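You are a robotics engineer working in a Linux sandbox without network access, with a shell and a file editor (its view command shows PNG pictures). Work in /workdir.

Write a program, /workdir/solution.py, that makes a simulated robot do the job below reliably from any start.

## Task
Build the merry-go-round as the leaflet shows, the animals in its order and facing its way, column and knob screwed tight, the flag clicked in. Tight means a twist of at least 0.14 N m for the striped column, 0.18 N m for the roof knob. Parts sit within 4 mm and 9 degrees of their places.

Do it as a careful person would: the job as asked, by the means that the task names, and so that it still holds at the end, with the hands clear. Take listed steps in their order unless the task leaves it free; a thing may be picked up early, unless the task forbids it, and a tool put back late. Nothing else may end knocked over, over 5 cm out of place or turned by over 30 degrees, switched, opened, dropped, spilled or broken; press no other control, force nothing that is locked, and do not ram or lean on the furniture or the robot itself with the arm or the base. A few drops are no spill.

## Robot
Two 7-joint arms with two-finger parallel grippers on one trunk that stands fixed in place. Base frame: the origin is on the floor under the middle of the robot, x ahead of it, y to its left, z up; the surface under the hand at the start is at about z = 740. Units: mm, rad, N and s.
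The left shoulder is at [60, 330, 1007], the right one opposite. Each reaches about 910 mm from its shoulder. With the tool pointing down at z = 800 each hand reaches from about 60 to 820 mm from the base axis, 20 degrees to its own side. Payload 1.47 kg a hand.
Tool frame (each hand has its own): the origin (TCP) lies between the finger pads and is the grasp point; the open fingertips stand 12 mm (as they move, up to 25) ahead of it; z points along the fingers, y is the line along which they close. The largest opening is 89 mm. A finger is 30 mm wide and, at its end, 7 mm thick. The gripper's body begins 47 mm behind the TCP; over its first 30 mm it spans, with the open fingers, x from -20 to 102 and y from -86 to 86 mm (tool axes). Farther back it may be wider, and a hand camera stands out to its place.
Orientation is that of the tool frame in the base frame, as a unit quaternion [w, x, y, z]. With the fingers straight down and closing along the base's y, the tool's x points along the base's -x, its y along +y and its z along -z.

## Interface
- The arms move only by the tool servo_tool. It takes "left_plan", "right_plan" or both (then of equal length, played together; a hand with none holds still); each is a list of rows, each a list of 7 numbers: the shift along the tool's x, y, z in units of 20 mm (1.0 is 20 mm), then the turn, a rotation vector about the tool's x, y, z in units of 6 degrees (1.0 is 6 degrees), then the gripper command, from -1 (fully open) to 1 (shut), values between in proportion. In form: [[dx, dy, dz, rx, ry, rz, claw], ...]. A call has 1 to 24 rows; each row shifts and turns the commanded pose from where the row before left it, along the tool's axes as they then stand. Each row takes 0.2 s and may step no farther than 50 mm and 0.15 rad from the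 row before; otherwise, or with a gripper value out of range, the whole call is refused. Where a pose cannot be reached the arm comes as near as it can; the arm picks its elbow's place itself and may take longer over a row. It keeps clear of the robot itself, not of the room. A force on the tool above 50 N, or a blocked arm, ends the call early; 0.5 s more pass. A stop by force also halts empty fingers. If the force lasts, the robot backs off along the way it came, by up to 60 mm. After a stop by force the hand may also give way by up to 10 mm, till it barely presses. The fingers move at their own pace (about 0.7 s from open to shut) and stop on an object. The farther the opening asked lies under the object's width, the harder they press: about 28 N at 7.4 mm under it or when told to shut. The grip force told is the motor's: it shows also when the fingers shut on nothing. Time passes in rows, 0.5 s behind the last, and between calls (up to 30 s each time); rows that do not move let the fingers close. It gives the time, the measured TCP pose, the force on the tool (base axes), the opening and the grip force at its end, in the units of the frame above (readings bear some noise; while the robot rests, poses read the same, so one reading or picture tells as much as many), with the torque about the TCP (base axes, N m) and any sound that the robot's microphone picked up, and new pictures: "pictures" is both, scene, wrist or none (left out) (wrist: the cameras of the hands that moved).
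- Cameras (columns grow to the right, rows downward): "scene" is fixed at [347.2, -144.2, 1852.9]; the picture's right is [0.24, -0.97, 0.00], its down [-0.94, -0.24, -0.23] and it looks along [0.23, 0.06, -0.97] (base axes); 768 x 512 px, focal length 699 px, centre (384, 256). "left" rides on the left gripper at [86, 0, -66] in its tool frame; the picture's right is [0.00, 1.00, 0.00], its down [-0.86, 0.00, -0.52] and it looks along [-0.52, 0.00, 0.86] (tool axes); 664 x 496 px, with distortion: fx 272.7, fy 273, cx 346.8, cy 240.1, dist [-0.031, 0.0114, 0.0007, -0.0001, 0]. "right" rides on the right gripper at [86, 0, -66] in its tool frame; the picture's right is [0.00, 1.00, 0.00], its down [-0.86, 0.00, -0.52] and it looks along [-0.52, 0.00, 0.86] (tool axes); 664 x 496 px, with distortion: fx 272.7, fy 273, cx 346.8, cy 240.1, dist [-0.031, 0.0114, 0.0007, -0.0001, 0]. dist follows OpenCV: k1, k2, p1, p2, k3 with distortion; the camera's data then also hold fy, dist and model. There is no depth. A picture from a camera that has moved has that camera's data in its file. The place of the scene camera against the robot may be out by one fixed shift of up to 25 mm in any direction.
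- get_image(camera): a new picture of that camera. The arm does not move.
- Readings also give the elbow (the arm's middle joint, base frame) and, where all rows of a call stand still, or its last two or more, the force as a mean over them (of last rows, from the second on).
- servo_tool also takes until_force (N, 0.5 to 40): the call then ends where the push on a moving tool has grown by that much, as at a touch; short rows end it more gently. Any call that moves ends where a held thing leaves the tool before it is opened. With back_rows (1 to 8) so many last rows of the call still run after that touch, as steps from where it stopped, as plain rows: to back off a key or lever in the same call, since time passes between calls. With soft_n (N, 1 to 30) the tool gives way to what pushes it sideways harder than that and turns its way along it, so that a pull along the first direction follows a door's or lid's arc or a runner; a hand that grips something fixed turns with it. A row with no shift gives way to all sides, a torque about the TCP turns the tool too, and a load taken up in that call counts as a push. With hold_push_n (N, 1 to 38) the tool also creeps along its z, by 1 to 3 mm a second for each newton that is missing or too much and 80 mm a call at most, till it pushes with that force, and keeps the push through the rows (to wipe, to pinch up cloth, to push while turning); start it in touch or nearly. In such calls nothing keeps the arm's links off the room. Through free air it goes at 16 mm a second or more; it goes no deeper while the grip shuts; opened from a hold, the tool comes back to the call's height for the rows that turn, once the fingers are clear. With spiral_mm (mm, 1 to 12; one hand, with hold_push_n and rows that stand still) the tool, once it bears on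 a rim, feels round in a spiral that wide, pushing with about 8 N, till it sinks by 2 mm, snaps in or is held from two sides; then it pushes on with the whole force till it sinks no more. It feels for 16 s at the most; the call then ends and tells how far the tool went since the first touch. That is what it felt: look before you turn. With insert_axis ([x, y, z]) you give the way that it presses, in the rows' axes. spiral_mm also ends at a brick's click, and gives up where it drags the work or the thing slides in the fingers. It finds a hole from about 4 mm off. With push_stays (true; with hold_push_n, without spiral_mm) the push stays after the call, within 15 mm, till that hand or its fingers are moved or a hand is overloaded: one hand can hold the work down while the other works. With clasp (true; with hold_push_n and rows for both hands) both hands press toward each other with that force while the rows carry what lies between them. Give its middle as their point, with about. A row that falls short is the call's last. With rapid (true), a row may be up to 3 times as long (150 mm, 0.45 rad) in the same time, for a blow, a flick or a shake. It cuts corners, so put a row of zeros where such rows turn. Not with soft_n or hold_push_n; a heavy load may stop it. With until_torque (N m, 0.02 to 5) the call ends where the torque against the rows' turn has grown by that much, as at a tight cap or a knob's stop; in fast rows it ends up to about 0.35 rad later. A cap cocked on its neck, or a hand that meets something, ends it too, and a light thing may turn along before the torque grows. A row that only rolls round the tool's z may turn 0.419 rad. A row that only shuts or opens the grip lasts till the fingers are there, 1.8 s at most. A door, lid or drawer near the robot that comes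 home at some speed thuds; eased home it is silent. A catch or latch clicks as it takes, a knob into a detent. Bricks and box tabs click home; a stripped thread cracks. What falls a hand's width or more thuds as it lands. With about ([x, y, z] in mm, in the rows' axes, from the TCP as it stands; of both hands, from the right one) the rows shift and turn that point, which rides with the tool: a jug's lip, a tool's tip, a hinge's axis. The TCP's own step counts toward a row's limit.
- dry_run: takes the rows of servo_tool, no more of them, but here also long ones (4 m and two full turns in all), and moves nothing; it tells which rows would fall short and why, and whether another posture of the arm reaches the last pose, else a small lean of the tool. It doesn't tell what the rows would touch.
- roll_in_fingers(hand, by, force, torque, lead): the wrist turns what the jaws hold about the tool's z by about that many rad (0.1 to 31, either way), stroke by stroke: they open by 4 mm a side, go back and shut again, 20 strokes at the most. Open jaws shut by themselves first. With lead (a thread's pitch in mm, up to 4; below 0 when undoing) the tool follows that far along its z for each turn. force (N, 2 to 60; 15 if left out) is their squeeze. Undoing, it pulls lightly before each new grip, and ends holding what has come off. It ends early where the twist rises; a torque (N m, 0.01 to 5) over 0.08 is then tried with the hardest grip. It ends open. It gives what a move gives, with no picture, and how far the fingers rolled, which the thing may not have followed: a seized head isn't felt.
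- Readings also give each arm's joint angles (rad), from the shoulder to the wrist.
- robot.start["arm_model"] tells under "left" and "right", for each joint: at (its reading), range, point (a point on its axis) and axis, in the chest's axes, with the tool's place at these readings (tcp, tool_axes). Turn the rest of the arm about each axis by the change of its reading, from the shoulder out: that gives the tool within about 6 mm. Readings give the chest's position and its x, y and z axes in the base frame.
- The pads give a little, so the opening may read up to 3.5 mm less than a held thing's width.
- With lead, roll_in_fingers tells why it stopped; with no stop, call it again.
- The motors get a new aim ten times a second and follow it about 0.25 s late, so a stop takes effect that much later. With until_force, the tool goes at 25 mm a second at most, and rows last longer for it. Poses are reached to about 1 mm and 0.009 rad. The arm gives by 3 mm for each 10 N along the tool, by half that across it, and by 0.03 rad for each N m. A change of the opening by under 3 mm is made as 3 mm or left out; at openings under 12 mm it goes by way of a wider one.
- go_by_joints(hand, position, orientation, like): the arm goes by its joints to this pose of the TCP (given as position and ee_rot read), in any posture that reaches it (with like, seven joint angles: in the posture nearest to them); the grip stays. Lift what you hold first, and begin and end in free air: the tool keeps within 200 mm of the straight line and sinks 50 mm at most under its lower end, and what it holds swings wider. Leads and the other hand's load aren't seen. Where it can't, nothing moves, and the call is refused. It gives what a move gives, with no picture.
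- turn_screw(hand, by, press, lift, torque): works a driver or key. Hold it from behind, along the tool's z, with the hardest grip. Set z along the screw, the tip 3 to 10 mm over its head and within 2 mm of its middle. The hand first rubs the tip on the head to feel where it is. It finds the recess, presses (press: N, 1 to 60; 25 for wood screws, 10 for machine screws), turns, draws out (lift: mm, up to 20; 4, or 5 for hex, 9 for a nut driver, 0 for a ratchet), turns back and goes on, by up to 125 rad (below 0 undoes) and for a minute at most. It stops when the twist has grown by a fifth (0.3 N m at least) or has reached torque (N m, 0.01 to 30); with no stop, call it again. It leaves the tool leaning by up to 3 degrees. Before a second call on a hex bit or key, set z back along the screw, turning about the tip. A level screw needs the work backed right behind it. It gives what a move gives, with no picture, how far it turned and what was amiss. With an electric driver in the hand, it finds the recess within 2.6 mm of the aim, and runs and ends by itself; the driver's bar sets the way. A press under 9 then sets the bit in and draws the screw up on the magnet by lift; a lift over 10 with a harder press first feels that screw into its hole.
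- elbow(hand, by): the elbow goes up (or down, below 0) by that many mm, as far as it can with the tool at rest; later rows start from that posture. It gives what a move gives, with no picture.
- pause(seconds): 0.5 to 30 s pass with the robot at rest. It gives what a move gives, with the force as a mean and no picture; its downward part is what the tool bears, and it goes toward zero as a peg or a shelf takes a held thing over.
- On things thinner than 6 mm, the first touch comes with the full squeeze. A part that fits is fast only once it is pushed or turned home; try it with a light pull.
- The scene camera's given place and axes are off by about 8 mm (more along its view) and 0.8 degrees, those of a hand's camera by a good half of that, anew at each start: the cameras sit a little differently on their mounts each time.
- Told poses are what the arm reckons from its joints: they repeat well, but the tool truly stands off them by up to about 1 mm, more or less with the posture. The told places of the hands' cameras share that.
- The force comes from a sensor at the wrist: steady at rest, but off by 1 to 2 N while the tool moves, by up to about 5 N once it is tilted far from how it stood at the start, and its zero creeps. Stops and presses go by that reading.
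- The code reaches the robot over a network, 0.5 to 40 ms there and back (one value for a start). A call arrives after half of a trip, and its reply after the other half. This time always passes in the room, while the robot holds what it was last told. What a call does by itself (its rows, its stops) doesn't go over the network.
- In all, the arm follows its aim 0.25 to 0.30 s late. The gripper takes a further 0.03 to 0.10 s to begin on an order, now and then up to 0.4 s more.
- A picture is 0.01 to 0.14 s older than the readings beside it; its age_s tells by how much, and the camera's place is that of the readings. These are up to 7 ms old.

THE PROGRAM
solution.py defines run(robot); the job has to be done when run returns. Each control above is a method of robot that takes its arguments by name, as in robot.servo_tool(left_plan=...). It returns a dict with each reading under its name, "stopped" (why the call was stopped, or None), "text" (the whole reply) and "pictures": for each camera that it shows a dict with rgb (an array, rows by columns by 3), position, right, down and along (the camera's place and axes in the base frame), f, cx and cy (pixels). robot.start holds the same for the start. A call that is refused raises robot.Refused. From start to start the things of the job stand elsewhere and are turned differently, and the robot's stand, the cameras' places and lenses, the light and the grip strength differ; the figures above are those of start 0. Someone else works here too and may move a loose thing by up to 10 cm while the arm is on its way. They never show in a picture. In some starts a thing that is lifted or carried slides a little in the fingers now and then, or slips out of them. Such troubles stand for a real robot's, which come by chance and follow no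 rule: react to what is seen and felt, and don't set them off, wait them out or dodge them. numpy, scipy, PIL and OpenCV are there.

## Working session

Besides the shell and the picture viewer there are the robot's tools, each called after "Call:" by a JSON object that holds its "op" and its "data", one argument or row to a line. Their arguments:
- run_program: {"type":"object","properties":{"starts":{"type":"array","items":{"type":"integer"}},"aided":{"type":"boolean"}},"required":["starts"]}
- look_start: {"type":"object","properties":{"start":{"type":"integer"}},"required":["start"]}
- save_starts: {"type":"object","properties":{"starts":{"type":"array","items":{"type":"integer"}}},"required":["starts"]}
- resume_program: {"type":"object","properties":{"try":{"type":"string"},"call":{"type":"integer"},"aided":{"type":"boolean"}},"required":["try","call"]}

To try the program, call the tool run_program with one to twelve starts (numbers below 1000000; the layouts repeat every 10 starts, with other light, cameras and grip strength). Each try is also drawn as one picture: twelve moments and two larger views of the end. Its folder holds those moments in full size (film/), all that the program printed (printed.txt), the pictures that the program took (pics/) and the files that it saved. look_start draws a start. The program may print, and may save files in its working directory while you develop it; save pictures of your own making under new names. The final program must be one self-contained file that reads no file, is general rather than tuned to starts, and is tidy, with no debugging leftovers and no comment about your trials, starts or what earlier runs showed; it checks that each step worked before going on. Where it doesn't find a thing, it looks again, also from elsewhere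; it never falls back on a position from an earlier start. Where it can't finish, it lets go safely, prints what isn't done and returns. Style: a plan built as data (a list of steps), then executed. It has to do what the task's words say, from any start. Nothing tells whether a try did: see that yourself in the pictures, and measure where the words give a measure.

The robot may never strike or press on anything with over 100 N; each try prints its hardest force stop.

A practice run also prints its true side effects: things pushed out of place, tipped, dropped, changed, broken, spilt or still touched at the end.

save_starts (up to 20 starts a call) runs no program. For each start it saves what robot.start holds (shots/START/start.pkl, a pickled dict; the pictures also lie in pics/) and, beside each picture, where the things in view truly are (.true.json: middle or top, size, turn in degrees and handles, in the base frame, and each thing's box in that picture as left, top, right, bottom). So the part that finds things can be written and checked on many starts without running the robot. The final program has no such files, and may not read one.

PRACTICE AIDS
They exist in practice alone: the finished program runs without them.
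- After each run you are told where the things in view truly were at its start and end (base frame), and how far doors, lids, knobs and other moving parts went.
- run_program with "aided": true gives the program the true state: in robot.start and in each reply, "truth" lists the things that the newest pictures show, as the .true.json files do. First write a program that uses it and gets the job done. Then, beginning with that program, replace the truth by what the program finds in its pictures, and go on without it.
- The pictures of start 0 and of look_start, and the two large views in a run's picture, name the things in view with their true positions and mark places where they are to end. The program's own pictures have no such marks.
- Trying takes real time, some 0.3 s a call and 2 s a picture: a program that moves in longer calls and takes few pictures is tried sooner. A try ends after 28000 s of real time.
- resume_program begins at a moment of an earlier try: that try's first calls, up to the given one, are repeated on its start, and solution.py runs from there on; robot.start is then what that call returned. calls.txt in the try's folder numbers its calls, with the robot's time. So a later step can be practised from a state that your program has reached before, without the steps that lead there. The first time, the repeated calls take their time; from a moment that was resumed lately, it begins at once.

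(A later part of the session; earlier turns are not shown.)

```bash
cd /workdir/dev; cat 10_geometry.py 20_mesh.py 25_shapes.py 30_gripper.py
```

```text
"""Builds the toy merry-go-round that the leaflet shows.

Every part is known by its shape and colour.  The hand cameras are calibrated on the parts themselves, each part is
measured again right before it is gripped and while it is held, and each step is checked before the next begins.
Lengths are in mm, poses are 4 x 4 matrices in the robot's base frame.
"""
import functools
import itertools
import math
from dataclasses import dataclass, field

import cv2
import numpy as np
from scipy.spatial import cKDTree
from scipy.spatial.transform import Rotation

rad = math.radians
X, Y, Z = np.eye(3)
TABLE_Z = 740.0


# ---------------------------------------------------------------------------------------------------- poses

def unit(v):
    v = np.asarray(v, float)
    return v / np.maximum(np.linalg.norm(v, axis=-1, keepdims=True), 1e-12)


def norm(v):
    return float(np.linalg.norm(v))


def rot(vector):
    return cv2.Rodrigues(np.asarray(vector, float))[0]


def rotvec(matrix):
    return Rotation.from_matrix(matrix[:3, :3]).as_rotvec()


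def pose(position=(0, 0, 0), rotation=np.eye(3)):
    T = np.eye(4)
    T[:3, :3], T[:3, 3] = rotation, position
    return T


def inv(T):
    return pose(-T[:3, :3].T @ T[:3, 3], T[:3, :3].T)


def apply(T, points):
    return np.asarray(points, float) @ T[:3, :3].T + T[:3, 3]


def shifted(T, offset):
    return pose(T[:3, 3] + offset, T[:3, :3])


def turned(T, vector, point):
    """T after a turn by the rotation vector about the point."""
    R = rot(vector)
    return pose(point - R @ point, R) @ T


def backed(T, distance):
    """T drawn back along its own z."""
    return shifted(T, -distance * T[:3, 2])


def apart(A, B):
    """The distance and the angle between two poses."""
    return norm(B[:3, 3] - A[:3, 3]), norm(rotvec(inv(A) @ B))


def blend(A, B, share):
    return pose(A[:3, 3] + share * (B[:3, 3] - A[:3, 3]), A[:3, :3] @ rot(share * rotvec(inv(A) @ B)))


def heading(v):
    return math.atan2(v[1], v[0])


def level(angle):
    return np.array([math.cos(angle), math.sin(angle), 0.0])


def wrap(angle, period=2 * math.pi):
    return (angle + period / 2) % period - period / 2


def turn_between(a, b):
    """The rotation vector of the shortest turn that brings the direction a to b."""
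    axis = np.cross(a, b)
    return (unit(axis) if norm(axis) > 1e-9 else X) * math.atan2(norm(axis), np.dot(a, b))


# ---------------------------------------------------------------------------------------------------- shapes

def lathe(profile, sides=48, phase=0.0):
    """Faces of a body of revolution; the profile (radius, height) runs from the bottom round the outside to the top."""
    angles = (np.arange(sides + 1) + phase) * 2 * math.pi / sides
    rings = [np.c_[r * np.cos(angles), r * np.sin(angles), np.full(sides + 1, z)] for r, z in profile]
    return [np.array([a[k], a[k + 1], b[k + 1], b[k]]) for a, b in zip(rings, rings[1:]) for k in range(sides)]


def bar(profile):
    """Like lathe, with a square section; the profile gives half widths."""
    return lathe([(r * math.sqrt(2), z) for r, z in profile], 4, 0.5)


def slab(outline, thickness):
    """Faces of an outline (x, z; anticlockwise) drawn out along y."""
    near, far = (np.array([(x, y, z) for x, z in outline], float) for y in (-thickness / 2, thickness / 2))
    return [near, far[::-1]] + [np.array([near[k], near[k - 1], far[k - 1], far[k]]) for k in range(len(near))]


def square_rim(corners):
    """The rim of an upright square hole (corners anticlockwise from above) as edges."""
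    corners = np.array(corners, float)
    top = unit(np.cross(corners[2] - corners[0], corners[3] - corners[1]))
    return [(corners[k - 1], corners[k], top, unit(np.cross(Z, corners[k] - corners[k - 1]))) for k in range(4)]


class Shape:
    """A polyhedron, kept as points along its edges (to match with pictures) and as triangles (to see what it hides)."""

    def __init__(self, faces, rims=()):
        sides, triangles, normals = {}, [], []
        for face in faces:
            normal = unit(np.cross(face, np.roll(face, -1, 0)).sum(0))
            keys = [tuple(np.round(p, 3)) for p in face]
            for k in range(len(face)):
                if keys[k - 1] != keys[k]:
                    sides.setdefault(frozenset((keys[k - 1], keys[k])), [face[k - 1], face[k]]).append(normal)
                if k > 1 and len({keys[0], keys[k - 1], keys[k]}) == 3:
                    triangles.append((face[0], face[k - 1], face[k]))
                    normals.append(normal)
        edges = [(*e[:3], e[-1]) for e in sides.values()]
        samples = []
        for number, (a, b, n1, n2) in enumerate(edges + list(rims)):
            count = max(1, round(norm(b - a) / 1.5))
            samples += [(*(a + (b - a) * (k + 0.5) / count), *unit(b - a), *n1, *n2, number >= len(edges))
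                        for k in range(count)]
        samples = np.array(samples)
        cells = np.round(samples[:, :3] / (6 if np.ptp(samples[:, 0]) > 150 else 3))
        self.cloud = samples[np.unique(cells, axis=0, return_index=True)[1], :3]
        bend = (samples[:, 6:9] * samples[:, 9:12]).sum(1)
        samples, bend = samples[bend < 0.9999], bend[bend < 0.9999]
        self.points, self.tangents, self.normals1, self.normals2 = (samples[:, k:k + 3] for k in (0, 3, 6, 9))
        self.sharp, self.rim = bend < 0.8, samples[:, 12] > 0
        self.triangles, self.normals = np.array(triangles), np.array(normals)
        self.corners = np.unique(np.round(self.triangles.reshape(-1, 3), 3), axis=0)
        self.middle = (self.corners.min(0) + self.corners.max(0)) / 2
        self.radius = float(np.linalg.norm(self.corners - self.middle, axis=1).max())


OUTLINES = {  # side views of the animals: x forward from the square hole, z up from the feet
    'pony': [(-24.7, 0), (-16.4, 0), (-14.2, 15), (13.7, 15), (16.7, 0), (24.8, 0), (24.8, 5), (23.2, 19.6),
             (25.2, 25.6), (24.2, 32.6), (27.2, 43.8), (34.3, 42.2), (36.7, 44.4), (37.1, 47.2), (28.9, 57.6),
             (25.6, 60.2), (21.8, 60.8), (20.4, 65), (18.3, 65), (17.7, 56.5), (10.1, 39), (-14.6, 39), (-23.5, 36),
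             (-34.4, 32), (-36.4, 29), (-36, 15.6), (-33.8, 13.4), (-31.1, 15), (-29.7, 24), (-27.9, 25.8),
             (-26.3, 24.4), (-24.5, 17)],
    'elephant': [(-25.2, 0), (-12, 0), (-11.8, 15.8), (12.8, 15.8), (13, 0), (24.2, 0), (24.4, 26.2), (29.4, 30.3),
                 (37, 43.5), (36.2, 58.4), (34, 60.6), (31.4, 59.4), (30.4, 49.5), (28.4, 48.7), (24.4, 51), (20.6, 51),
                 (16.6, 49.7), (11.6, 46.9), (-11.4, 46.9), (-17.6, 46.1), (-22.6, 43.3), (-27, 37.3), (-28.4, 30.5),
                 (-27.6, 25.4), (-25.8, 22.2)],
    'rabbit': [(-27.3, 0), (-15.8, 0), (-12.3, 14.8), (14.7, 14.8), (17.6, 0), (25.8, 0), (25.6, 4.4), (22.4, 20.4),
               (22.2, 29.4), (29.9, 31.2), (32.7, 33.6), (33.1, 37.4), (30.9, 42), (25, 46.4), (20, 48.2), (17.2, 58.8),
               (13.5, 65.4), (10, 64.4), (10.3, 55.4), (13.1, 46), (9.9, 37.8), (4, 38.4), (-12.9, 42.6), (-20.8, 40.4),
               (-26.3, 36.4), (-31.5, 35.8), (-34, 32.4), (-34, 29), (-31.5, 26.4), (-27.7, 25.6), (-26.5, 20.4)],
    'lion': [(-25.3, 0), (-15.4, 0), (-13.2, 15.6), (13.7, 15.6), (15.9, 0), (25.6, 0), (25, 9.5), (23, 24.3),
             (25.2, 30.8), (32.3, 29.3), (33.7, 32.8), (36.9, 34.8), (37.2, 40.7), (32.3, 45.1), (32.9, 51.6),
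             (24.4, 50.6), (22.8, 55.6), (20.8, 56.2), (18.2, 49.9), (11.5, 49.3), (11.5, 42.9), (6.2, 40.9), (6, 37.2),
             (-17.6, 37.2), (-22.7, 36.2), (-27.3, 41.1), (-26.7, 49.5), (-29.7, 52.4), (-33.6, 51.4), (-34.4, 46.1),
             (-33.2, 40.2), (-25.9, 31.6), (-26.5, 25.3), (-24.9, 19.4)],
}

HOLE_RADIUS = 66.0          # of the ring of square holes in the platform
POLE_PITCH = 55.0           # of the poles in their holder
LEAN = rad(29)              # of the leaflet


def ring_shape(outer, bore):
    return Shape(lathe([(bore, 0), (outer, 0), (outer, 7.3), (bore, 7.3), (bore, 0)]))


def platform_shape():
    corners = np.array([(HOLE_RADIUS + x * 5.3, y * 5.3, 16) for x, y in ((1, -1), (1, 1), (-1, 1), (-1, -1))])
    rims = [edge for k in range(4) for edge in square_rim(corners @ rot(Z * k * math.pi / 2).T)]
    return Shape(lathe([(9.5, 0), (92, 0), (92, 16), (21, 16), (21, 32.1), (9.5, 32.1), (9.5, 0)], 64), rims)


def animal_shape(outline):
    x, z = np.array([p for p in outline if -15.5 < p[0] < 12.5 and 30 < p[1] < 47.1][::-1]).T
    corners = [(a * 5.25, b * 5.25, np.interp(a * 5.25, x, z)) for a, b in ((1, -1), (1, 1), (-1, 1), (-1, -1))]
    return Shape(slab(outline, 19.7), square_rim(corners))


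def leaflet_shape(width=420, height=297):
    top = (height * math.sin(LEAN), height * math.cos(LEAN))
    shape = Shape(slab([(0, 0), (3, 0), (top[0] + 3, top[1]), top], width))
    shape.cloud = np.array([(share * top[0] + back * (1 - share), y, share * top[1]) for back in (0, 60, 120)
                            for y in np.linspace(-width / 2, width / 2, 45) for share in np.linspace(0, 1, 32)])
    return shape


SHAPES = {
    'base': Shape(lathe([(0, 0), (99.8, 0), (99.8, 19.4), (89.6, 31.5), (0, 31.5)], 64)
                  + lathe([(9, 31.5), (9, 71.3), (6.5, 74.3), (4, 74.3), (4, 85), (3, 86), (0, 86)], 24)),
    'bearing ring': ring_shape(24.1, 9.5),
    'platform': platform_shape(),
    'column': Shape(lathe([(0, 0), (16.1, 0), (16.1, 89.6), (3.7, 89.6), (3.7, 151.6), (2.7, 152.6), (0, 152.6)], 32)),
    'pole': Shape(bar([(0, 0), (5, 0), (5, 112.4), (0, 112.4)]) + lathe([(0, 34.2), (8.8, 34.2), (8.8, 41), (0, 41)], 24)),
    'roof': Shape(lathe([(4.4, 0), (96, 0), (96, 9.2), (17.9, 30.5), (17.9, 45), (4.4, 45), (4.4, 0)], 60)),
    'crown ring': ring_shape(21, 4.5),
    'knob': Shape(lathe([(0, 0), (14.7, 0), (14.7, 19.7), (10.8, 24.8), (3.1, 24.8), (3.1, 18), (0, 18)], 36)),
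    'flag': Shape(lathe([(0, 0), (3, 0), (3, 11.3), (8, 11.3), (8, 26.3), (2.5, 26.3), (2.5, 61), (0, 61)], 24)
                  + slab([(2.5, 41.5), (32.5, 50.25), (2.5, 59)], 1.5)),
    'holder': Shape(slab([(-135, 0), (135, 0), (135, 22), (-135, 22)], 50)),
    'leaflet': leaflet_shape(),
    **{name: animal_shape(outline) for name, outline in OUTLINES.items()},
}


# ---------------------------------------------------------------------------------------------------- the gripper

FULL_GAP = 88.9


def fingertip(gap):
    """How far the fingertips stand ahead of the TCP: they swing on links of 55 mm."""
    return math.sqrt(55.0 ** 2 - (gap / 2 - 8.9) ** 2) - 30.2


def hand_boxes(gap):
    """Boxes (lowest and highest corner, tool frame) round the hand; the first two are the finger pads."""
    y, tip = gap / 2, fingertip(gap)
    finger = [(15.5, y, y + 7, tip - 40, tip), (9, y + 4, y + 13, tip - 40, tip - 5),
              (14, y, y + 17, tip - 58, tip - 37), (12, y + 10, y + 34, tip - 68, tip - 46),
              (8, 20, 52 + 0.39 * gap, -100, tip - 56), (14, 4, y + 10, -70, tip - 56)]
    boxes = [((-x, min(s * y0, s * y1), z0), (x, max(s * y0, s * y1), z1))
             for x, y0, y1, z0, z1 in finger for s in (1, -1)]
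    return np.array(boxes + [((-21, -47, -80), (28, 47, -47)), ((-34, -54, -160), (38, 54, -74)),
                             ((-58, -22, -130), (-30, 22, -84)), ((68, -16, -96), (104, 16, -54)),
                             ((30, -8, -160), (100, 8, -84)), ((-48, -48, -300), (48, 48, -150))], float)


def box_corners(box):
    return np.array(list(itertools.product(*box.T)))


def box_distances(boxes, points):
    """Distance of each point from each box, below 0 inside."""
    outside = np.abs(points[:, None] - boxes.mean(1)) - (boxes[:, 1] - boxes[:, 0]) / 2
    return np.linalg.norm(np.maximum(outside, 0), axis=2) + np.minimum(outside.max(2), 0)
```

```bash
cd /workdir/dev; cat 40_arm.py 45_parts.py
```

```text
# ---------------------------------------------------------------------------------------------------- the arms

class Trouble(Exception):
    """A step did not work out; it may be tried again."""


class Dropped(Trouble):
    """A part has left the fingers."""

    def __init__(self, part):
        super().__init__(f'the {part.name} slipped out of the fingers')
        self.part = part


def hand_rotation(facing, tilt=0.0, toward=0.0):
    """The hand pointing down with its camera on the side `facing`, then tilted to point along the heading `toward`."""
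    return rot(np.cross(level(toward), Z) * tilt) @ np.c_[level(facing), np.cross(level(facing), Z), -Z]


class Kinematics:
    """One arm's geometry, used to tell which poses it takes with ease and to sweep it from one to the next."""

    LOW = np.array([-2.9, -1.7, -1.5, 0.68, -2.2, -1.5, -2.85])
    HIGH = np.array([2.9, 1.7, 1.5, 2.9, 2.2, 2.7, 2.85])

    def __init__(self, start, side):
        model, chest = start['arm_model'][side], pose(start['chest position'], np.transpose(start['chest axes']))
        self.at = np.array(model['at'])
        self.points, self.axes = apply(chest, model['point']), unit(np.array(model['axis']) @ chest[:3, :3].T)
        self.tool = chest @ pose(model['tcp'], Rotation.from_matrix(np.transpose(model['tool_axes'])).as_matrix())
        self.shoulder = self.points[0]

    def forward(self, q):
        """Tool poses, and the joints' places and axes, for rows of joint angles."""
        T, points, axes = np.tile(np.eye(4), (len(q), 1, 1)), [], []
        for k in range(7):
            axes.append(T[:, :3, :3] @ self.axes[k])
            points.append(T[:, :3, :3] @ self.points[k] + T[:, :3, 3])
            T[:, :3, :3] = T[:, :3, :3] @ Rotation.from_rotvec(np.outer(q[:, k] - self.at[k], self.axes[k])).as_matrix()
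            T[:, :3, 3] = points[-1] - T[:, :3, :3] @ self.points[k]
        return T @ self.tool, np.stack(points, 1), np.stack(axes, 1)

    def solve(self, poses):
        """Joint angles with the elbow up for each pose, and the strain they mean (inf where it is out of reach)."""
        poses = np.array(poses)
        wrist = poses[:, :3, 3] - 247 * poses[:, :3, 2] - self.shoulder
        q = np.tile([0, 0.2, 0, 1.4, 0, 0.8, 0], (len(poses), 1))
        q[:, 0] = np.arctan2(wrist[:, 1], wrist[:, 0]) * np.sign(self.axes[0, 2])
        pull = 1e-4 * np.array([0, 0, 3, 0, 1, 0, 0])
        for damping in np.geomspace(0.1, 2e-4, 22):
            T, points, axes = self.forward(q)
            turn = Rotation.from_matrix(poses[:, :3, :3] @ T[:, :3, :3].transpose(0, 2, 1)).as_rotvec()
            error = np.c_[(poses[:, :3, 3] - T[:, :3, 3]) / 200, turn]
            J = np.concatenate([np.cross(axes, T[:, None, :3, 3] - points) / 200, axes], 2)
            step = np.linalg.solve(J @ J.transpose(0, 2, 1) + np.diag(pull + damping),
                                   J @ error[..., None] - (pull * q)[..., None])[..., 0]
            q += step / np.maximum(1, np.abs(step).max(1, keepdims=True) / 0.6)
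            q[:, :6], q[:, 6] = np.clip(q[:, :6], self.LOW[:6], self.HIGH[:6]), wrap(q[:, 6])
        strain = ((q[:, 6] / 2.6) ** 4 + (q[:, 4] / 1.6) ** 4 + q[:, 2] ** 2 + ((q[:, 3] - 1.8) / 1.1) ** 6
                  + (np.maximum(-q[:, 5] - 0.9, 0) / 0.6) ** 2)
        reached = (np.linalg.norm(error, axis=1) < 0.004) & (np.abs(q[:, 6]) < self.HIGH[6])
        return q, np.where(reached, strain, np.inf)

    def sweep(self, A, B, qa, qb):
        """Poses from A to B along which the joints turn evenly."""
        shares = np.linspace(0, 1, 3 + int(np.abs(qb - qa).max() / 0.07))
        poses = self.forward(qa + np.outer(shares, qb - qa))[0]
        first, last = inv(poses[0]) @ A, inv(poses[-1]) @ B
        return [T @ blend(first, last, share) for T, share in zip(poses[1:], shares[1:])]


def line(A, B, step=40.0):
    """Poses in a straight line from A (left out) to B."""
    count = max(1, math.ceil(norm(B[:3, 3] - A[:3, 3]) / step), math.ceil(norm(rotvec(inv(A) @ B)) / 0.14))
    return [blend(A, B, (k + 1) / count) for k in range(count)]


class Arm:
    """One arm with its hand: the latest readings, and the calls that move it."""

    def __init__(self, robot, side):
        self.robot, self.side, self.reply = robot, side, robot.start
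        self.outward = 1 if side == 'left' else -1
        self.joints = Kinematics(robot.start, side)
        self.home = pose((380, 400 * self.outward, 1100), hand_rotation(-self.outward, rad(55), -self.outward))
        self.aim = self.tool                # the commanded pose, from which rows count
        self.opening = self.gap             # the commanded gap
        self.mount = np.eye(4)              # how the camera sits off its told place
        self.gain = None                    # the camera's colour balance
        self.load = self.grip = None        # the part in the hand, how it was taken ...
        self.hold = np.eye(4)               # ... and its pose in the tool frame

    def read(self, name):
        return np.array(self.reply[f'{self.side}_{name}'], float)

    @property
    def tool(self):
        return pose(self.read('position'), Rotation.from_quat(np.roll(self.read('ee_rot'), -1)).as_matrix())

    @property
    def gap(self):
        return float(self.read('finger_gap'))

    def rows(self, poses):
        claw = float(np.clip(1 - 2 * self.opening / FULL_GAP, -1, 1))
        steps = [inv(A) @ B for A, B in zip([self.aim] + poses, poses)]
        return [[*(step[:3, 3] / 20).tolist(), *(rotvec(step) / rad(6)).tolist(), claw] for step in steps]

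    def can_follow(self, poses):
        poses = poses[::-math.ceil(len(poses) / 24)][::-1]
        try:
            return 'fall short' not in self.robot.dry_run(**{f'{self.side}_plan': self.rows(poses)})['text']
        except self.robot.Refused:
            return False

    def servo(self, poses, **options):
        self.reply = self.robot.servo_tool(**{f'{self.side}_plan': self.rows(poses)}, **options)
        arrived = not self.reply['stopped'] and apart(self.tool, poses[-1])[0] < 8
        self.aim = poses[-1] if arrived and 'hold_push_n' not in options else self.tool
        if self.load:
            self.load.pose = self.tool @ self.hold
            if self.gap < self.grip.width - 4.5:
                part, self.load = self.load, None
                raise Dropped(part)
        return arrived

    def follow(self, poses, **options):
        """Goes through the poses; tells whether it got to the last."""
        poses = [T for A, B in zip([self.aim] + poses, poses) for T in line(A, B, 48)]
        return all(self.servo(poses[k:k + 24], **options) for k in range(0, len(poses), 24))

    def go(self, poses, **options):
        """Goes through poses in free air."""
        if not self.follow(poses + poses[-1:], **options):
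            raise Trouble(f'the {self.side} hand was stopped on its way')
        self.aim = blend(self.aim, self.tool, 0.5)

    def shift(self, offset, step=40.0, **options):
        return self.follow(line(self.aim, shifted(self.aim, offset), step), **options)

    def set_gap(self, gap):
        self.opening = gap
        self.servo([self.aim])

    def do(self, control, **arguments):
        """One of the robot's own routines for this hand."""
        self.reply = getattr(self.robot, control)(hand=self.side, **arguments)
        self.aim, self.opening = self.tool, self.gap
        return self.reply['text']

    def look(self):
        return View(self, self.robot.get_image(camera=self.side)['pictures'][self.side])


# ---------------------------------------------------------------------------------------------------- parts

ROUND, SQUARE, ONE_WAY = 0.0, math.pi / 2, 2 * math.pi


@dataclass
class Grip:
    """A way to take a part, in the part's own frame."""
    tool: np.ndarray            # the hand's pose once the fingers have shut
    pick: np.ndarray            # its pose before: shutting may swivel the part square to the pads
    point: np.ndarray           # the middle between the pads
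    width: float
    opening: float
    cost: float
    final: bool                 # good for fitting the part, not only for moving it


def grips(point, width, bite, turns, tilts, best=0, skews=((0, 0),), final=range(-180, 180), play=14):
    """Grips across a point that lies `bite` behind the fingertips; all angles in degrees.

    The camera's side is turned about the part's z by each of the turns, and the hand is tilted that way by each of the
    tilts.  Skews (yaw, roll) are what the hand may be out of square by as it shuts.
    """
    found = []
    for turn, tilt, (yaw, roll) in itertools.product(turns, tilts, skews):
        R = hand_rotation(rad(turn), rad(tilt), rad(turn))
        low_corner = -9 * np.clip((tilt - best) / 10, -1, 1) if bite < 8 and abs(tilt) < 50 else 0
        tool = pose(point - R @ (low_corner, 0, fingertip(width) - bite), R)
        pick = turned(tool, Z * rad(yaw) + level(rad(turn)) * rad(roll), np.array(point, float))
        found.append(Grip(tool, pick, np.array(point, float), width, min(width + play + 0.6 * (abs(yaw) + abs(roll)), FULL_GAP),
                          ((tilt - best) / 25) ** 2 + (abs(yaw) + abs(roll)) / 15, tilt in final))
    return found


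@dataclass
class Kind:
    colours: tuple              # the first one marks it out
    period: float               # the turn about its z after which it looks the same
    rests: list                 # its own directions that point up as it is laid out ...
    falls: list = ()            # ... and those that may after a fall
    grips: list = ()
    lift: float = 0.0           # how high it stands over the table as it is laid out
    core: float = 0.0           # the radius of its shaft, which is not of its colours


ALL_ROUND, FOUR_SIDES = range(0, 360, 15), range(0, 360, 90)


def animal_kind(colour):
    skews = [(0, 0), (22, 0), (-22, 0), (0, 14), (0, -14), (22, 14), (22, -14), (-22, 14), (-22, -14)]
    return Kind((colour,), ONE_WAY, [Z], [Y, -Y], grips((0, 0, 28), 20, 9, (0, 180), (-25, -12, 0, 12, 25, 36), 22, skews))


KINDS = {
    'base': Kind(('blue',), ROUND, [Z], core=9.5),
    'bearing ring': Kind(('white',), ROUND, [Z], [], grips((0, 0, 5), 48, 3.2, ALL_ROUND, (0, 12, 22))),
    'platform': Kind(('yellow',), SQUARE, [Z], [], grips((0, 0, 26), 42, 7.5, ALL_ROUND, (0, 12, 24))),
    'column': Kind(('teal', 'white'), ROUND, [X], [Z],
                   grips((0, 0, 60), 32, 8, range(0, 360, 10), (45, 60, 75, 90, 105, 120), 72), core=4.2),
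    'pole': Kind(('yellow',), SQUARE, [Z], [unit((1, 0, 0.05))],
                 grips((0, 0, 99), 10, 12, FOUR_SIDES, (-25, -12, 0, 12, 25, 40, 55, 70, 90), 10), lift=8),
    'pony': animal_kind('white'),
    'elephant': animal_kind('blue'),
    'rabbit': animal_kind('pink'),
    'lion': animal_kind('orange'),
    'roof': Kind(('red', 'white'), ROUND, [Z], [], grips((0, 0, 41), 36, 7, ALL_ROUND, (0, 12, 22))),
    'crown ring': Kind(('green',), ROUND, [Z], [], grips((0, 0, 5), 42, 3.2, ALL_ROUND, (0, 12, 22))),
    'knob': Kind(('yellow',), ROUND, [Z], [X, -Z], grips((0, 0, 12), 29, 8, ALL_ROUND, (0, 15, 30), final=(0,))),
    'flag': Kind(('purple',), ONE_WAY, [unit((-0.21, 1, 0)), unit((-0.21, -1, 0))], [],
                 grips((0, 0, 28), 16, 6, range(0, 360, 12), (84, 90, 96), 90), core=3.2),
    'holder': Kind(('wood',), math.pi, [Z]),
    'leaflet': Kind(('white',), ONE_WAY, [Z]),
}


class Part:
    """A thing on the table: what it is, and where it was last seen."""

    def __init__(self, name):
        self.name, self.shape, self.kind = name, SHAPES[name], KINDS[name]
        self.plain = np.hypot(*self.shape.points[:, :2].T) < self.kind.core
        coloured = self.shape.points[~self.plain]
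        self.heart, self.extents = (coloured.min(0) + coloured.max(0)) / 2, np.sort(np.ptp(coloured, axis=0))
        self.pose = None
        self.built = False      # it is in its place in the toy
        self.slot = None        # for a pole or an animal, the platform's hole that it took; they count anticlockwise

    @property
    def middle(self):
        return apply(self.pose, self.heart)

    def resting(self, up):
        """A pose in which it rests on the table with its own direction `up` pointing up."""
        R = rot(turn_between(up, Z))
        return pose((0, 0, TABLE_Z - (self.shape.corners @ R[2]).min() + (self.kind.lift if up[2] > 0.99 else 0)), R)

    def moved(self, T, point, yaw=0.0):
        """The pose T, turned about the vertical and slid along the table till the part's middle is over the point."""
        heart = apply(T, self.heart)
        return shifted(turned(T, Z * yaw, heart), np.r_[point[:2] - heart[:2], 0])

    def yaws(self, T):
        """The turns about the vertical by which it would look different from what it does at the pose T."""
        period = self.kind.period if abs(T[2, 2]) > 0.98 else ONE_WAY
        count = {ROUND: 1, SQUARE: 13}.get(period, 24)
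        return wrap(np.arange(count) * period / count, period or 1)
```

```bash
cd /workdir/dev; cat 50_views.py 55_fit.py
```

```text
# ---------------------------------------------------------------------------------------------------- pictures

WOOD = np.array([160.0, 120.0, 68.0])      # the table's colour, against which each camera is balanced

COLOURS = {  # ranges of hue (degrees), saturation and value in a balanced picture
    'blue': ((195, 245), (0.22, 2), (25, 500)),
    'teal': ((135, 190), (0.25, 2), (35, 500)),
    'green': ((88, 135), (0.35, 2), (30, 500)),
    'yellow': ((29.5, 58), (0.7, 2), (35, 500)),
    'orange': ((10, 28), (0.68, 2), (35, 500)),
    'red': ((-7, 12), (0.6, 2), (40, 500)),
    'pink': ((-35, 12), (0.42, 2), (40, 500)),
    'purple': ((262, 335), (0.22, 2), (25, 500)),
    'wood': ((20, 45), (0.4, 0.75), (30, 500)),
    'white': ((-400, 400), (-1, 0.42), (70, 500)),
}


def sample(image, pixels, method=cv2.INTER_LINEAR):
    """The image's values at an array of pixels."""
    grid = np.asarray(pixels, np.float32).reshape(len(pixels), -1, 2)
    return cv2.remap(image, grid, None, method).reshape(*np.shape(pixels)[:-1], *image.shape[2:])


class View:
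    """A picture of a hand's camera, with the means to project into it."""

    def __init__(self, arm, picture):
        self.arm, self.tool, self.gap = arm, arm.tool, arm.gap
        axes = Rotation.from_matrix(np.transpose([picture[k] for k in ('right', 'down', 'along')])).as_matrix()
        self.told = pose(picture['position'], axes)
        self.K = np.array([[picture['f'], 0, picture['cx']], [0, picture['fy'], picture['cy']], [0, 0, 1]])
        self.distortion = np.array(picture['dist'], float)
        self.rgb = picture['rgb'].astype(np.float32)
        if arm.gain is None:
            arm.gain = (WOOD / self.table_colour()).astype(np.float32)
        self.rgb *= arm.gain
        self.hsv = cv2.cvtColor(cv2.GaussianBlur(self.rgb, (0, 0), 0.6), cv2.COLOR_RGB2HSV)
        self.hsv[..., 1] += 0.0009 * (self.hsv[..., 2] - 150)       # the light's glaze makes bright faces paler
        self.shade = 100 * np.log(self.rgb + 25)
        self.tints = {}

    @property
    def eye(self):
        return self.told @ self.arm.mount

    def project(self, points):
        q = apply(inv(self.eye), points)
        x, y = (q[..., k] / np.maximum(q[..., 2], 1.0) for k in (0, 1))
        (k1, k2, p1, p2, k3), r = self.distortion, x * x + y * y
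        gain = 1 + r * (k1 + r * (k2 + r * k3))
        bent = np.stack([x * gain + 2 * p1 * x * y + p2 * (r + 2 * x * x),
                         y * gain + 2 * p2 * x * y + p1 * (r + 2 * y * y)], -1)
        return bent * np.diag(self.K)[:2] + self.K[:2, 2]

    def slopes(self, points):
        """How the pixel of each point moves as the point does (2 x 3 each)."""
        return np.stack([self.project(points + 0.05 * e) - self.project(points - 0.05 * e) for e in (X, Y, Z)], -1) * 10

    def at_height(self, pixel, z):
        """Where the ray through a pixel comes down to the height z (None if it does not)."""
        flat = cv2.undistortPoints(np.array([[pixel]], float), self.K, self.distortion)[0, 0]
        ray = self.eye[:3, :3] @ np.r_[flat, 1]
        return self.eye[:3, 3] + ray * (z - self.eye[2, 3]) / ray[2] if ray[2] < -0.1 else None

    def scale(self, point):
        """Pixels per mm at a point."""
        return self.K[0, 0] / max(apply(inv(self.eye), point)[2], 40)

    def open(self):
        """The pixels that the hand leaves free."""
        mask = np.zeros(self.rgb.shape[:2], np.uint8)
        mask[4:-4, 4:-4] = 1
        for box in hand_boxes(self.gap)[:13]:
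            hull = cv2.convexHull(self.project(apply(self.tool, box_corners(box))).clip(-3e3, 3e3).astype(np.int32))
            cv2.fillConvexPoly(mask, hull, 0)
        return cv2.erode(mask, np.ones((5, 5), np.uint8))

    def shows(self, pixels):
        return sample(self.open, pixels.clip(-9, 3e3), cv2.INTER_NEAREST) > 0

    def table_colour(self):
        pixels = self.project(np.stack(np.meshgrid(np.arange(300, 780, 6), np.arange(-600, 600, 6), TABLE_Z), -1))
        pixels = pixels.reshape(-1, 2)
        colours = sample(self.rgb, pixels[self.shows(pixels)]) + 1
        for _ in range(4):
            chroma = np.log(colours / colours[:, 1:2])
            off = np.linalg.norm(chroma - np.median(chroma, axis=0), axis=1)
            colours = colours[off <= np.quantile(off, 0.75)]
        return np.median(colours, axis=0)

    def tint(self, names):
        """For each pixel, how well it matches one of these colours, from 0 to 1."""
        if names not in self.tints:
            if len(names) > 1:
                self.tints[names] = np.max([self.tint((name,)) for name in names], axis=0)
            else:
                ranges = np.array(COLOURS[names[0]], np.float32)
                off = self.hsv - ranges.mean(1)
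                off[..., 0] = wrap(off[..., 0], 360)
                inside = (np.ptp(ranges, axis=1) / 2 - np.abs(off)) / np.float32([4, 0.12, 25])
                self.tints[names] = np.clip(inside + 0.5, 0, 1).min(2)
        return self.tints[names]

    def contrast(self):
        """For each pixel, the tensor (xx, xy, yy) whose quadratic form is the squared contrast along a direction."""
        smooth = cv2.GaussianBlur(self.shade, (0, 0), 0.8)
        dx, dy = (cv2.Sobel(smooth, -1, *order, scale=1 / 8) for order in ((1, 0), (0, 1)))
        return np.dstack([(dx * dx).sum(2), (dx * dy).sum(2), (dy * dy).sum(2)])


def hidden(shape, T, eye, points):
    """Which of the points a shape at the pose T hides from the eye."""
    eye, points = apply(inv(T), eye), apply(inv(T), points)
    rays, triangles = points - eye, shape.triangles - eye
    lengths = np.linalg.norm(rays, axis=1)
    miss = np.linalg.norm(np.cross(rays, shape.middle - eye), axis=1) / lengths
    near = np.flatnonzero((miss < shape.radius) & (lengths > norm(shape.middle - eye) - shape.radius))
    result = np.zeros(len(points), bool)
    if len(near):
        a, b, c = triangles[(triangles[:, 0] * shape.normals).sum(1) < 0].transpose(1, 0, 2)
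        ab, bc, ca = (rays[near] @ np.cross(*pair).T for pair in ((a, b), (b, c), (c, a)))
        volume = (a * np.cross(b, c)).sum(1)
        share = volume / (ab + bc + ca + 1e-9)
        crossed = (ab * bc > 0) & (bc * ca > 0) & (share > 0) & (share < 1 - 1.0 / lengths[near, None])
        result[near] = crossed @ -np.sign(volume) > 0
    return result


class Edges:
    """Points along those edges of a part that a view should show if the part has the pose T."""

    def __init__(self, view, part, T, others, most=260):
        self.view, self.part, shape, eye = view, part, part.shape, view.eye[:3, 3]
        toward = unit(apply(inv(T), eye) - shape.points)
        f1, f2 = (toward * shape.normals1).sum(1), (toward * shape.normals2).sum(1)
        outer = (f1 * f2 < 0) & ~shape.rim & (~shape.sharp | (np.maximum(f1, f2) > 0.1))
        index = np.flatnonzero(outer | (shape.sharp & ~shape.rim & (np.minimum(f1, f2) > 0.25)))
        stride = math.ceil(0.7 / view.scale(apply(T, shape.middle)))
        index = np.r_[index[::max(math.ceil(len(index) / most), stride)], np.flatnonzero(shape.rim & (f1 > 0.2))[::stride]]
        index = index[~hidden(shape, T, eye, apply(T, shape.points[index]))]
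        total, points = len(index), apply(T, shape.points[index])
        seen = view.shows(view.project(points)) if total else np.zeros(0, bool)
        for other in others:
            if other is not part and other.pose is not None and seen.any():
                seen[seen] = ~hidden(other.shape, other.pose, eye, points[seen])
        index, self.points = index[seen], points[seen]
        self.share, self.own, self.outer = len(index) / max(total, 1), shape.points[index], outer[index]
        self.pixels, self.slopes = view.project(self.points), view.slopes(self.points)
        along, out = (np.einsum('nij,nj->ni', self.slopes, v[index] @ T[:3, :3].T)
                      for v in (shape.tangents, shape.normals1 + shape.normals2))
        across = unit(along)[:, ::-1] * (1, -1)
        self.normals = across * np.where((across * out).sum(1) < 0, -1, 1)[:, None]
        self.plain = part.plain[index, None]
        self.weights = np.where(self.outer, 1.0, np.where(shape.rim[index], 0.6, 0.3))

    def __len__(self):
        return len(self.points)

    def tints(self, pixels):
        """How much the picture has of the part's colours just inside and just outside these places of the edges."""
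        step = 1.7 * self.normals[:, None]
        tint = self.view.tint(self.part.kind.colours)
        return (np.where(self.plain, 1, sample(tint, pixels - step)),
                np.where(self.plain, 0.5, sample(tint, pixels + step)))

    def agreement(self, shifts):
        """How well the picture bears out the edges (0 to 1 each, summed) after each of these shifts of the part."""
        pixels = self.pixels[:, None] + np.einsum('nij,sj->nsi', self.slopes, shifts)
        (nx, ny), (inside, outside) = self.normals.T, self.tints(pixels)
        squared = np.einsum('nsk,nk->ns', sample(self.view.contrast, pixels), np.c_[nx * nx, 2 * nx * ny, ny * ny])
        edge = np.abs(squared) / (np.abs(squared) + 30)
        fits = np.where(self.outer[:, None], inside * (0.7 * edge + 0.3 * (1 - outside)),
                        np.maximum(inside, outside) * (0.5 + 0.5 * edge))
        return self.weights @ fits

    def match(self, reach):
        """Moves each pixel across its edge onto the picture's edge, and weighs it by how clear that is."""
        steps = np.arange(-reach - 1.5, reach + 1.6, 0.5)
        pixels = self.pixels[:, None] + steps[:, None] * self.normals[:, None]
        along = self.normals[:, None, ::-1] * (1, -1)
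        shade = sum(sample(self.view.shade, pixels + k * along, cv2.INTER_CUBIC) for k in (-1, 0, 1)) / 3
        rgb = np.exp(shade / 100)
        rise = np.linalg.norm(rgb[:, 4:] - rgb[:, :-4], axis=2)
        before, here, after, steps = rise[:, :-2], rise[:, 1:-1], rise[:, 2:], steps[3:-3]
        inside, outside = self.tints(pixels[:, 3:-3])
        likely = 0.2 + np.where(self.outer[:, None], inside * (1.3 - outside), 0.5)
        merit = ((here >= before) & (here > after)) * here / (here + 25) * likely * np.exp(-(steps / reach) ** 2)
        best = np.arange(len(self)), merit.argmax(1)
        fine = 0.25 * (before[best] - after[best]) / np.minimum(before[best] - 2 * here[best] + after[best], -1e-6)
        self.pixels = self.pixels + (steps[best[1]] + fine.clip(-0.5, 0.5))[:, None] * self.normals
        self.weights = (merit[best] > 0) * np.clip((here[best] - 6) / 20, 0, 1) * np.minimum(likely[best] / 0.7, 1)
        return self


# ---------------------------------------------------------------------------------------------------- fitting

def motion(x):
    return pose(x[:3], rot(x[3:]))


@dataclass
class Guess:
    """A pose, and how far it may be off: in shift along and turn about the axes of a frame."""
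    pose: np.ndarray
    frame: np.ndarray
    spread: tuple
    x: np.ndarray = field(default_factory=lambda: np.zeros(6))

    @property
    def best(self):
        return self.frame @ motion(self.x) @ inv(self.frame) @ self.pose

    def slopes(self, points, gradients):
        """How residuals change with x, given their gradients at the points."""
        R = self.frame[:3, :3]
        return np.c_[gradients @ R, np.cross(points - apply(self.frame, self.x[:3]), gradients) @ R]


def on_table(T, tilt=0.002):
    return Guess(T, pose(T[:3, 3]), (15, 15, 0.4, tilt, tilt, 0.3))


def residuals(edges, T, softness):
    """How far the part's edges at the pose T lie from their matches, with weights that play down the outliers."""
    points = apply(T, edges.own)
    off = ((edges.view.project(points) - edges.pixels) * edges.normals).sum(1)
    weights = np.sqrt(edges.weights / (1 + (off / softness) ** 2))
    return points, weights * off, weights[:, None] * np.einsum('ni,nij->nj', edges.normals, edges.view.slopes(points))


def refine(views, part, guess, others, reaches=(3.5, 2.5, 1.5)):
    """The pose near the guess at which the part's edges lie best on those of the pictures."""
    prior = np.diag(1 / np.square(guess.spread))
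    for reach in reaches:
        matches = [edges.match(reach) for edges in (Edges(view, part, guess.best, others) for view in views) if edges]
        for softness in (reach, reach / 2, reach / 3):
            normal, pull = prior.copy(), prior @ guess.x
            for edges in matches:
                points, off, gradients = residuals(edges, guess.best, softness)
                J = guess.slopes(points, gradients)
                normal, pull = normal + J.T @ J, pull + J.T @ off
            guess.x = guess.x - np.linalg.solve(normal, pull)
    return guess.best


def search(views, part, T, others, span=0.0, axes=(X, Y)):
    """The shift of T along two axes, by the span at most, that the pictures bear out best; and how well (0 to 1)."""
    sets = [edges for edges in (Edges(view, part, T, others, 140) for view in views) if edges.share > 0.2]
    if not sets:
        return T, 0.0
    count = min(round(span * max(edges.view.scale(T[:3, 3]) for edges in sets) / 1.5), 16)
    shifts = np.array(list(itertools.product(np.linspace(-span, span, 2 * count + 1) * (count > 0), repeat=2))) @ axes
    scores = sum(edges.agreement(shifts) for edges in sets) / sum(edges.weights.sum() for edges in sets)
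    return shifted(T, shifts[scores.argmax()]), float(scores.max())


def calibrate(arm, sightings, others):
    """Finds how the camera sits from sightings (view, part, the pose that it seems to have there) of parts at rest."""
    views, parts = (list(dict.fromkeys(sighting[k] for sighting in sightings)) for k in (0, 1))
    matches = [Edges(view, part, T, others).match(2) for view, part, T in sightings]
    mount = Guess(np.eye(4), np.eye(4), (8, 8, 8, 0.01, 0.01, 0.01))
    guesses = {part: on_table(pose([*T[:2, 3], TABLE_Z], rot(Z * heading(T[:, 0])))) for _, part, T in sightings}
    guesses.update({view: Guess(np.eye(4), view.tool, (0.3, 0.3, 0.3, 0.001, 0.001, 0.001)) for view in views})
    unknowns = [mount, *guesses.values()]
    columns = {key: np.arange(6) + 6 * (k + 1) for k, key in enumerate(guesses)}
    prior = np.diag(np.concatenate([1 / np.square(guess.spread) for guess in unknowns]))
    for softness in (100, 20, 5, 2, 1, 0.7, 0.5):
        normal, pull = prior.copy(), prior @ np.concatenate([guess.x for guess in unknowns])
        for edges in matches:
            place, jitter = guesses[edges.part], guesses[edges.view]
            points, off, gradients = residuals(edges, jitter.best @ place.best, softness)
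            J = np.c_[-Guess(np.eye(4), edges.view.eye, ()).slopes(points, gradients),
                      place.slopes(points, gradients), jitter.slopes(points, gradients)]
            index = np.r_[np.arange(6), columns[edges.part], columns[edges.view]]
            normal[np.ix_(index, index)] += J.T @ J
            pull[index] += J.T @ off
        for guess, step in zip(unknowns, np.linalg.solve(normal, pull).reshape(-1, 6)):
            guess.x = guess.x - step
        arm.mount = mount.best
    for part in parts:
        part.pose = guesses[part].best
```

```bash
cd /workdir/dev; cat 60_find.py 65_space.py 70_table.py
```

```text
# ---------------------------------------------------------------------------------------------------- finding

SEEN = 0.5                  # the score from which a part counts as seen where it is expected ...
FOUND = 0.62                # ... and where it is not
TABLE_AREA = np.array([(230, -760), (960, 690)])


def spots(view, part, height, others):
    """Where the middle of the part may be, judged by the patches of its colour."""
    mask = ((view.tint(part.kind.colours[:1]) > 0.5) * view.open).astype(np.uint8)
    size = 2 * round(view.scale(np.r_[view.eye[:2, 3], TABLE_Z]) * {'roof': 22, 'column': 7, 'flag': 10}.get(part.name, 1))
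    mask = cv2.morphologyEx(mask, cv2.MORPH_CLOSE, cv2.getStructuringElement(cv2.MORPH_ELLIPSE, (size + 1, size + 1)))
    found = []
    for contour in cv2.findContours(mask, cv2.RETR_EXTERNAL, cv2.CHAIN_APPROX_NONE)[0]:
        if len(contour) < 14:
            continue
        pixel, sides, _ = cv2.minAreaRect(contour)
        point = view.at_height(pixel, height)
        if point is None or (point[:2] < TABLE_AREA[0]).any() or (point[:2] > TABLE_AREA[1]).any():
            continue
        length = max(sides) / view.scale(point)
        taken = any(other is not part and other.pose is not None
                    and (hidden(other.shape, other.pose, view.eye[:3, 3], point[None])[0]
                         or norm(other.middle - point) < 22) for other in others)
        if 0.6 * part.extents[1] < length < 1.45 * part.extents[2] + 8 and not taken:
            found.append(point)
    return found


def nearest_views(views, point, count):
    views = [view for view in views if view.shows(view.project(point[None]))[0]]
    return sorted(views, key=lambda view: norm(view.eye[:3, 3] - point))[:count]


def settle(views, part, T, others, span):
    """The best pose on the table near T, and its score."""
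    T = search(views, part, T, others, span)[0]
    T = refine(views, part, on_table(T, 0.015 if part.kind.lift else 0.002), others)
    return search(views, part, T, others)


def locate(views, part, T, others, span):
    """Like settle, whichever way the part is turned."""
    heart = apply(T, part.heart)
    tries = [search(views[:2], part, part.moved(T, heart, yaw), (), span) for yaw in part.yaws(T)]
    tries.sort(key=lambda result: -result[1])
    results = [settle(views, part, T, others, 3) for T, score in tries[:4] if score > 0.5 * SEEN]
    return max(results, key=lambda result: result[1], default=(T, 0.0))


def find(views, part, stances, others, count=1):
    """Poses (the best first) at which the pictures show such a part, in one of the stances but anywhere."""
    results = []
    for stance in stances:
        places = []
        for view in views:
            for point in spots(view, part, apply(stance, part.heart)[2], others):
                if all(norm(point - place) > 14 for place in places):
                    places.append(point)
        results += [locate(nearest_views(views, place, 3), part, part.moved(stance, place), others,
                           6 + 0.14 * part.shape.radius) for place in places]
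    chosen = []
    for T, score in sorted(results, key=lambda result: -result[1]):
        if score > FOUND and all(norm(apply(T, part.heart) - apply(other, part.heart)) > 25 for other in chosen):
            chosen.append(T)
    return chosen[:count]


def find_leaflet(views, leaflet):
    """The pose at which the leaflet, standing behind the parts, covers most of the white and least of the rest."""
    sheet = leaflet.shape.cloud[:45 * 32].reshape(45, 32, 3)[::4, ::4].reshape(-1, 3)
    best, steps = np.array([800.0, 0.0, 0.0]), np.array([30.0, 40.0, 0.1])
    for counts in ((5, 10, 5), (3, 3, 3), (3, 3, 3)):
        grid = best + steps * np.array(list(itertools.product(*(range(-k, k + 1) for k in counts))))
        points = np.array([apply(pose((x, y, TABLE_Z), rot(Z * yaw)), sheet) for x, y, yaw in grid])
        scores = 0
        for view in views:
            white, pixels = cv2.blur(view.tint(('white',)), (9, 9)), view.project(points)
            scores = scores + (view.shows(pixels) * (sample(white, pixels.clip(-9, 3e3)) - 0.4)).sum(1)
        best, steps = grid[np.argmax(scores)], steps / 3
    return settle(views, leaflet, pose((*best[:2], TABLE_Z), rot(Z * best[2])), (), 24)


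def find_holder(views, holder, poles, others):
    """The holder has one more place than there are poles, at either end of their row."""
    feet = np.array([pole.pose[:3, 3] for pole in poles])
    along = np.linalg.svd(feet - feet.mean(0))[2][0]
    tries = [holder.moved(holder.resting(Z), feet.mean(0) + side * along * POLE_PITCH / 2, heading(along))
             for side in (1, -1)]
    near = nearest_views(views, feet.mean(0), 4)
    return max((search(near, holder, T, others, 2) for T in tries), key=lambda result: result[1])


# ---------------------------------------------------------------------------------------------------- keeping clear

AMPLE = 30.0                # more room than this makes no difference
TIGHT = 4.5                 # less room than this will not do; the fingertips, best known, count 4 mm more than they have
ALLOWANCE = np.where(np.arange(len(hand_boxes(0))) < 4, 4.0, 0.0)


def lowest(T, gap):
    """The height of the lowest corner of each of the hand's boxes."""
    boxes = hand_boxes(gap)
    return T[2, 3] + np.minimum(boxes[:, 0] * T[2, :3], boxes[:, 1] * T[2, :3]).sum(1)


def crowding(room):
    """The cost of having only so much room."""
    return math.inf if room < TIGHT else 8 / room - 8 / AMPLE


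class Space:
    """The things that a hand, its arm and its load have to keep clear of."""

    def __init__(self, clouds):
        self.points = np.vstack(clouds)
        self.tree = cKDTree(self.points)

    def hand_room(self, T, gap):
        if (lowest(T, gap) + ALLOWANCE).min() < TABLE_Z + TIGHT + 0.5:
            return 0.0
        boxes, points = hand_boxes(gap), apply(inv(T), self.points)
        points = points[((points > boxes[:, 0].min(0) - AMPLE) & (points < boxes[:, 1].max(0) + AMPLE)).all(1)]
        return min(AMPLE, (box_distances(boxes, points) + ALLOWANCE).min(initial=AMPLE))

    def part_room(self, part, T):
        return min(AMPLE, self.tree.query(apply(T, part.shape.cloud), distance_upper_bound=AMPLE)[0].min())

    def arm_room(self, arm, q):
        """For the forearm and the wrist, taken as a chain of balls."""
        elbow, wrist, flange = arm.joints.forward(np.array(q))[1][:, [3, 5, 6]].transpose(1, 0, 2)
        balls = np.vstack([wrist + share * (end - wrist) for end in (elbow, flange) for share in (0, 0.25, 0.5, 0.75)])
        return min(AMPLE, self.tree.query(balls, distance_upper_bound=100)[0].min() - 60, balls[:, 2].min() - TABLE_Z - 60)

    def room(self, arm, poses, q=None):
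        """The least room that the arm, as it is now and with what it holds, has at these poses."""
        rooms = [self.arm_room(arm, arm.joints.solve(poses)[0] if q is None else q)]
        for T in poses:
            rooms += [self.hand_room(T, gap) for gap in {round(arm.gap), round(arm.gap if arm.load else arm.opening)}]
            if arm.load:
                rooms += [self.part_room(arm.load, T @ arm.hold) + 4, underside(arm, T) - TABLE_Z + 4]
        return min(rooms)


def underside(arm, T):
    """The height of the lowest point of the hand and its load."""
    load = apply(T @ arm.hold, arm.load.shape.corners)[:, 2].min() if arm.load else math.inf
    return min(lowest(T, arm.gap).min(), load)


def routes(arm, goal, space):
    """Ways to the goal with room to spare: straight if it is near, else up, across and down."""
    start, now = arm.aim, arm.read('joint angles')
    needs = [min(15, space.room(arm, [T]) - 1.5) for T in (start, goal)]
    distance, angle = apart(start, goal)
    if distance < 200 and angle < 0.5 and space.room(arm, line(start, goal, 12)) > min(needs):
        yield line(start, goal)

    def above(T, floor, need):
        for pull in (0, 60, -60, 130, -130):
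            inward = level(heading(arm.joints.shoulder - T[:3, 3]))
            via = shifted(T, Z * max(0, floor - underside(arm, T)) + pull * inward)
            (q,), (strain,) = arm.joints.solve([via])
            if strain < 6 and space.room(arm, line(T, via, 15)) > need:
                return via, q
        return None

    for floor in (885, 950, 1010, 1070):
        ends = above(start, floor, needs[0]), above(goal, floor, needs[1])
        if None in ends:
            continue
        (A, qa), (B, qb) = ends
        qa[6] = now[6] + wrap(qa[6] - now[6])
        across = arm.joints.sweep(A, B, qa, qb)
        if (space.room(arm, across, np.linspace(qa, qb, len(across))) > min(20, space.room(arm, [A, B]) - 1.5)
                and min(underside(arm, T) for T in across) > 865):
            yield line(start, A) + [A] + across + [B] + line(B, goal)


# ---------------------------------------------------------------------------------------------------- the table

class Table:
    """What is known of the things on the table, kept up to date from pictures."""

    def __init__(self, names):
        self.parts = [Part(name) for name in names]
        self.held = None

    def __getitem__(self, name):
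        return next(part for part in self.parts if part.name == name)

    def all(self, name, built):
        return [part for part in self.parts if part.name == name and part.built == built]

    @property
    def toy(self):
        return [part for part in self.parts if part.built]

    @property
    def riders(self):
        """The parts that turn with the platform."""
        return [part for part in self.toy if part.name == 'platform' or part.slot is not None]

    @property
    def missing(self):
        return [part for part in self.parts if part.pose is None]

    def clouds(self, *without):
        return [apply(part.pose, part.shape.cloud) for part in self.parts if part.pose is not None and part not in without]

    def hole(self, slot):
        """The frame of one of the platform's holes in the platform's own; its x points outward."""
        return pose(level(slot * math.pi / 2) * HOLE_RADIUS, rot(Z * slot * math.pi / 2))

    def carry(self, parts, change):
        for part in parts:
            part.pose = change @ part.pose

    def spin(self, angle):
        self.carry(self.riders, turned(np.eye(4), Z * angle, self['platform'].pose[:3, 3]))

    def discover(self, views, fallen=()):
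        """Looks in the pictures for the parts whose places are not known."""
        for name in dict.fromkeys(part.name for part in self.missing if part.name not in ('leaflet', 'holder')):
            wanted = [part for part in self.missing if part.name == name]
            first = wanted[0]
            stances = [first.resting(up) for up in (*first.kind.rests, *(first.kind.falls if first in fallen else ()))]
            for part, T in zip(wanted, find(views, first, stances, self.parts, len(wanted))):
                part.pose = T

    def relocate(self, view, part):
        """Measures a loose part anew, wherever in the picture it is; forgets its place if it is not there."""
        T, score = locate([view], part, part.pose, self.parts, 9)
        if score < FOUND + 0.08:
            elsewhere = find([view], part, [part.pose], self.parts)
            if elsewhere and search([view], part, elsewhere[0], self.parts)[1] > score + 0.03:
                T, score = elsewhere[0], 1.0
        part.pose = T if score > SEEN else None

    def review(self, view, *but):
        """Follows up the loose parts that are no longer where the picture should show them."""
        for part in self.parts:
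            if part.pose is None or part.built or part in but or part.name in ('leaflet', 'holder'):
                continue
            plain_sight = view.scale(part.middle) > 0.55 and Edges(view, part, part.pose, self.parts).share > 0.8
            if plain_sight and search([view], part, part.pose, self.parts, 4)[1] < SEEN:
                self.relocate(view, part)

    def track_toy(self, view, ignore=0.0):
        """Measures where the toy stands and how its platform is turned; shifts of less than `ignore` are left out."""
        broad = [part for part in self.toy if part.name in ('base', 'platform', 'roof')]
        anchor = broad[-1] if broad[-1].name != 'roof' or view.eye[2, 3] > broad[-1].pose[2, 3] + 40 else broad[-2]
        before, others = anchor.pose, [part for part in self.parts if part not in self.riders or anchor.name != 'platform']
        T, score = locate([view], anchor, before, others, 10)
        if score < SEEN:
            found = find([view], anchor, [before], [part for part in self.parts if not part.built])
            if not found:
                return False
            T = found[0]
        if apart(before, T)[0] > ignore:
            self.carry(self.toy, pose(np.r_[T[:2, 3] - before[:2, 3], 0]))
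            if anchor.name == 'platform':
                self.spin(wrap(heading(T[:, 0]) - heading(before[:, 0]), SQUARE))
                T = refine([view], anchor, on_table(anchor.pose), self.parts, (2, 1.5))
                self.carry(self.toy, pose(np.r_[T[:2, 3] - anchor.pose[:2, 3], 0]))
                self.spin(wrap(heading(T[:, 0]) - heading(anchor.pose[:, 0])))
        return True

    def track_upright(self, view, part):
        """Measures how a part of the toy leans and sits; tells how well the picture bears that out."""
        lean, play = {'pole': (0.025, 0.3), 'column': (0.008, 0.4)}.get(part.name, (0.004, 0.6))
        frame = part.pose @ pose((0, 0, 8))
        guess = Guess(part.pose, frame, (play, play, 0.4, lean, lean, 0.015))
        T = refine([view], part, guess, self.parts, (5, 3.5, 2.5, 1.5))
        score = search([view], part, T, self.parts)[1]
        if score > SEEN - 0.1:
            part.pose = T
        return score

    def track_load(self, view):
        """Measures how the part sits in the hand; tells how far it has slid."""
        arm, part = view.arm, view.arm.load
        frame, believed = view.tool @ pose(apply(arm.hold, arm.grip.point)), view.tool @ arm.hold
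        axes = view.tool[:3, [0, 2]].T
        tries = [search([view], part, turned(believed, view.tool[:3, 1] * rad(angle), frame[:3, 3]), (), 8, axes)
                 for angle in range(-20, 21, 4)]
        start = max(tries, key=lambda result: result[1])[0]
        fits = [refine([view], part, Guess(T, frame, (loose, 0.3, loose, 0.004, 0.03 * loose, 0.01)), ())
                for T, loose in ((believed, 0.7), (start, 4))]
        near, far = (search([view], part, T, ())[1] for T in fits)
        part.pose = fits[far > near + 0.03]
        arm.hold = inv(view.tool) @ part.pose
        return apart(believed, part.pose)
```

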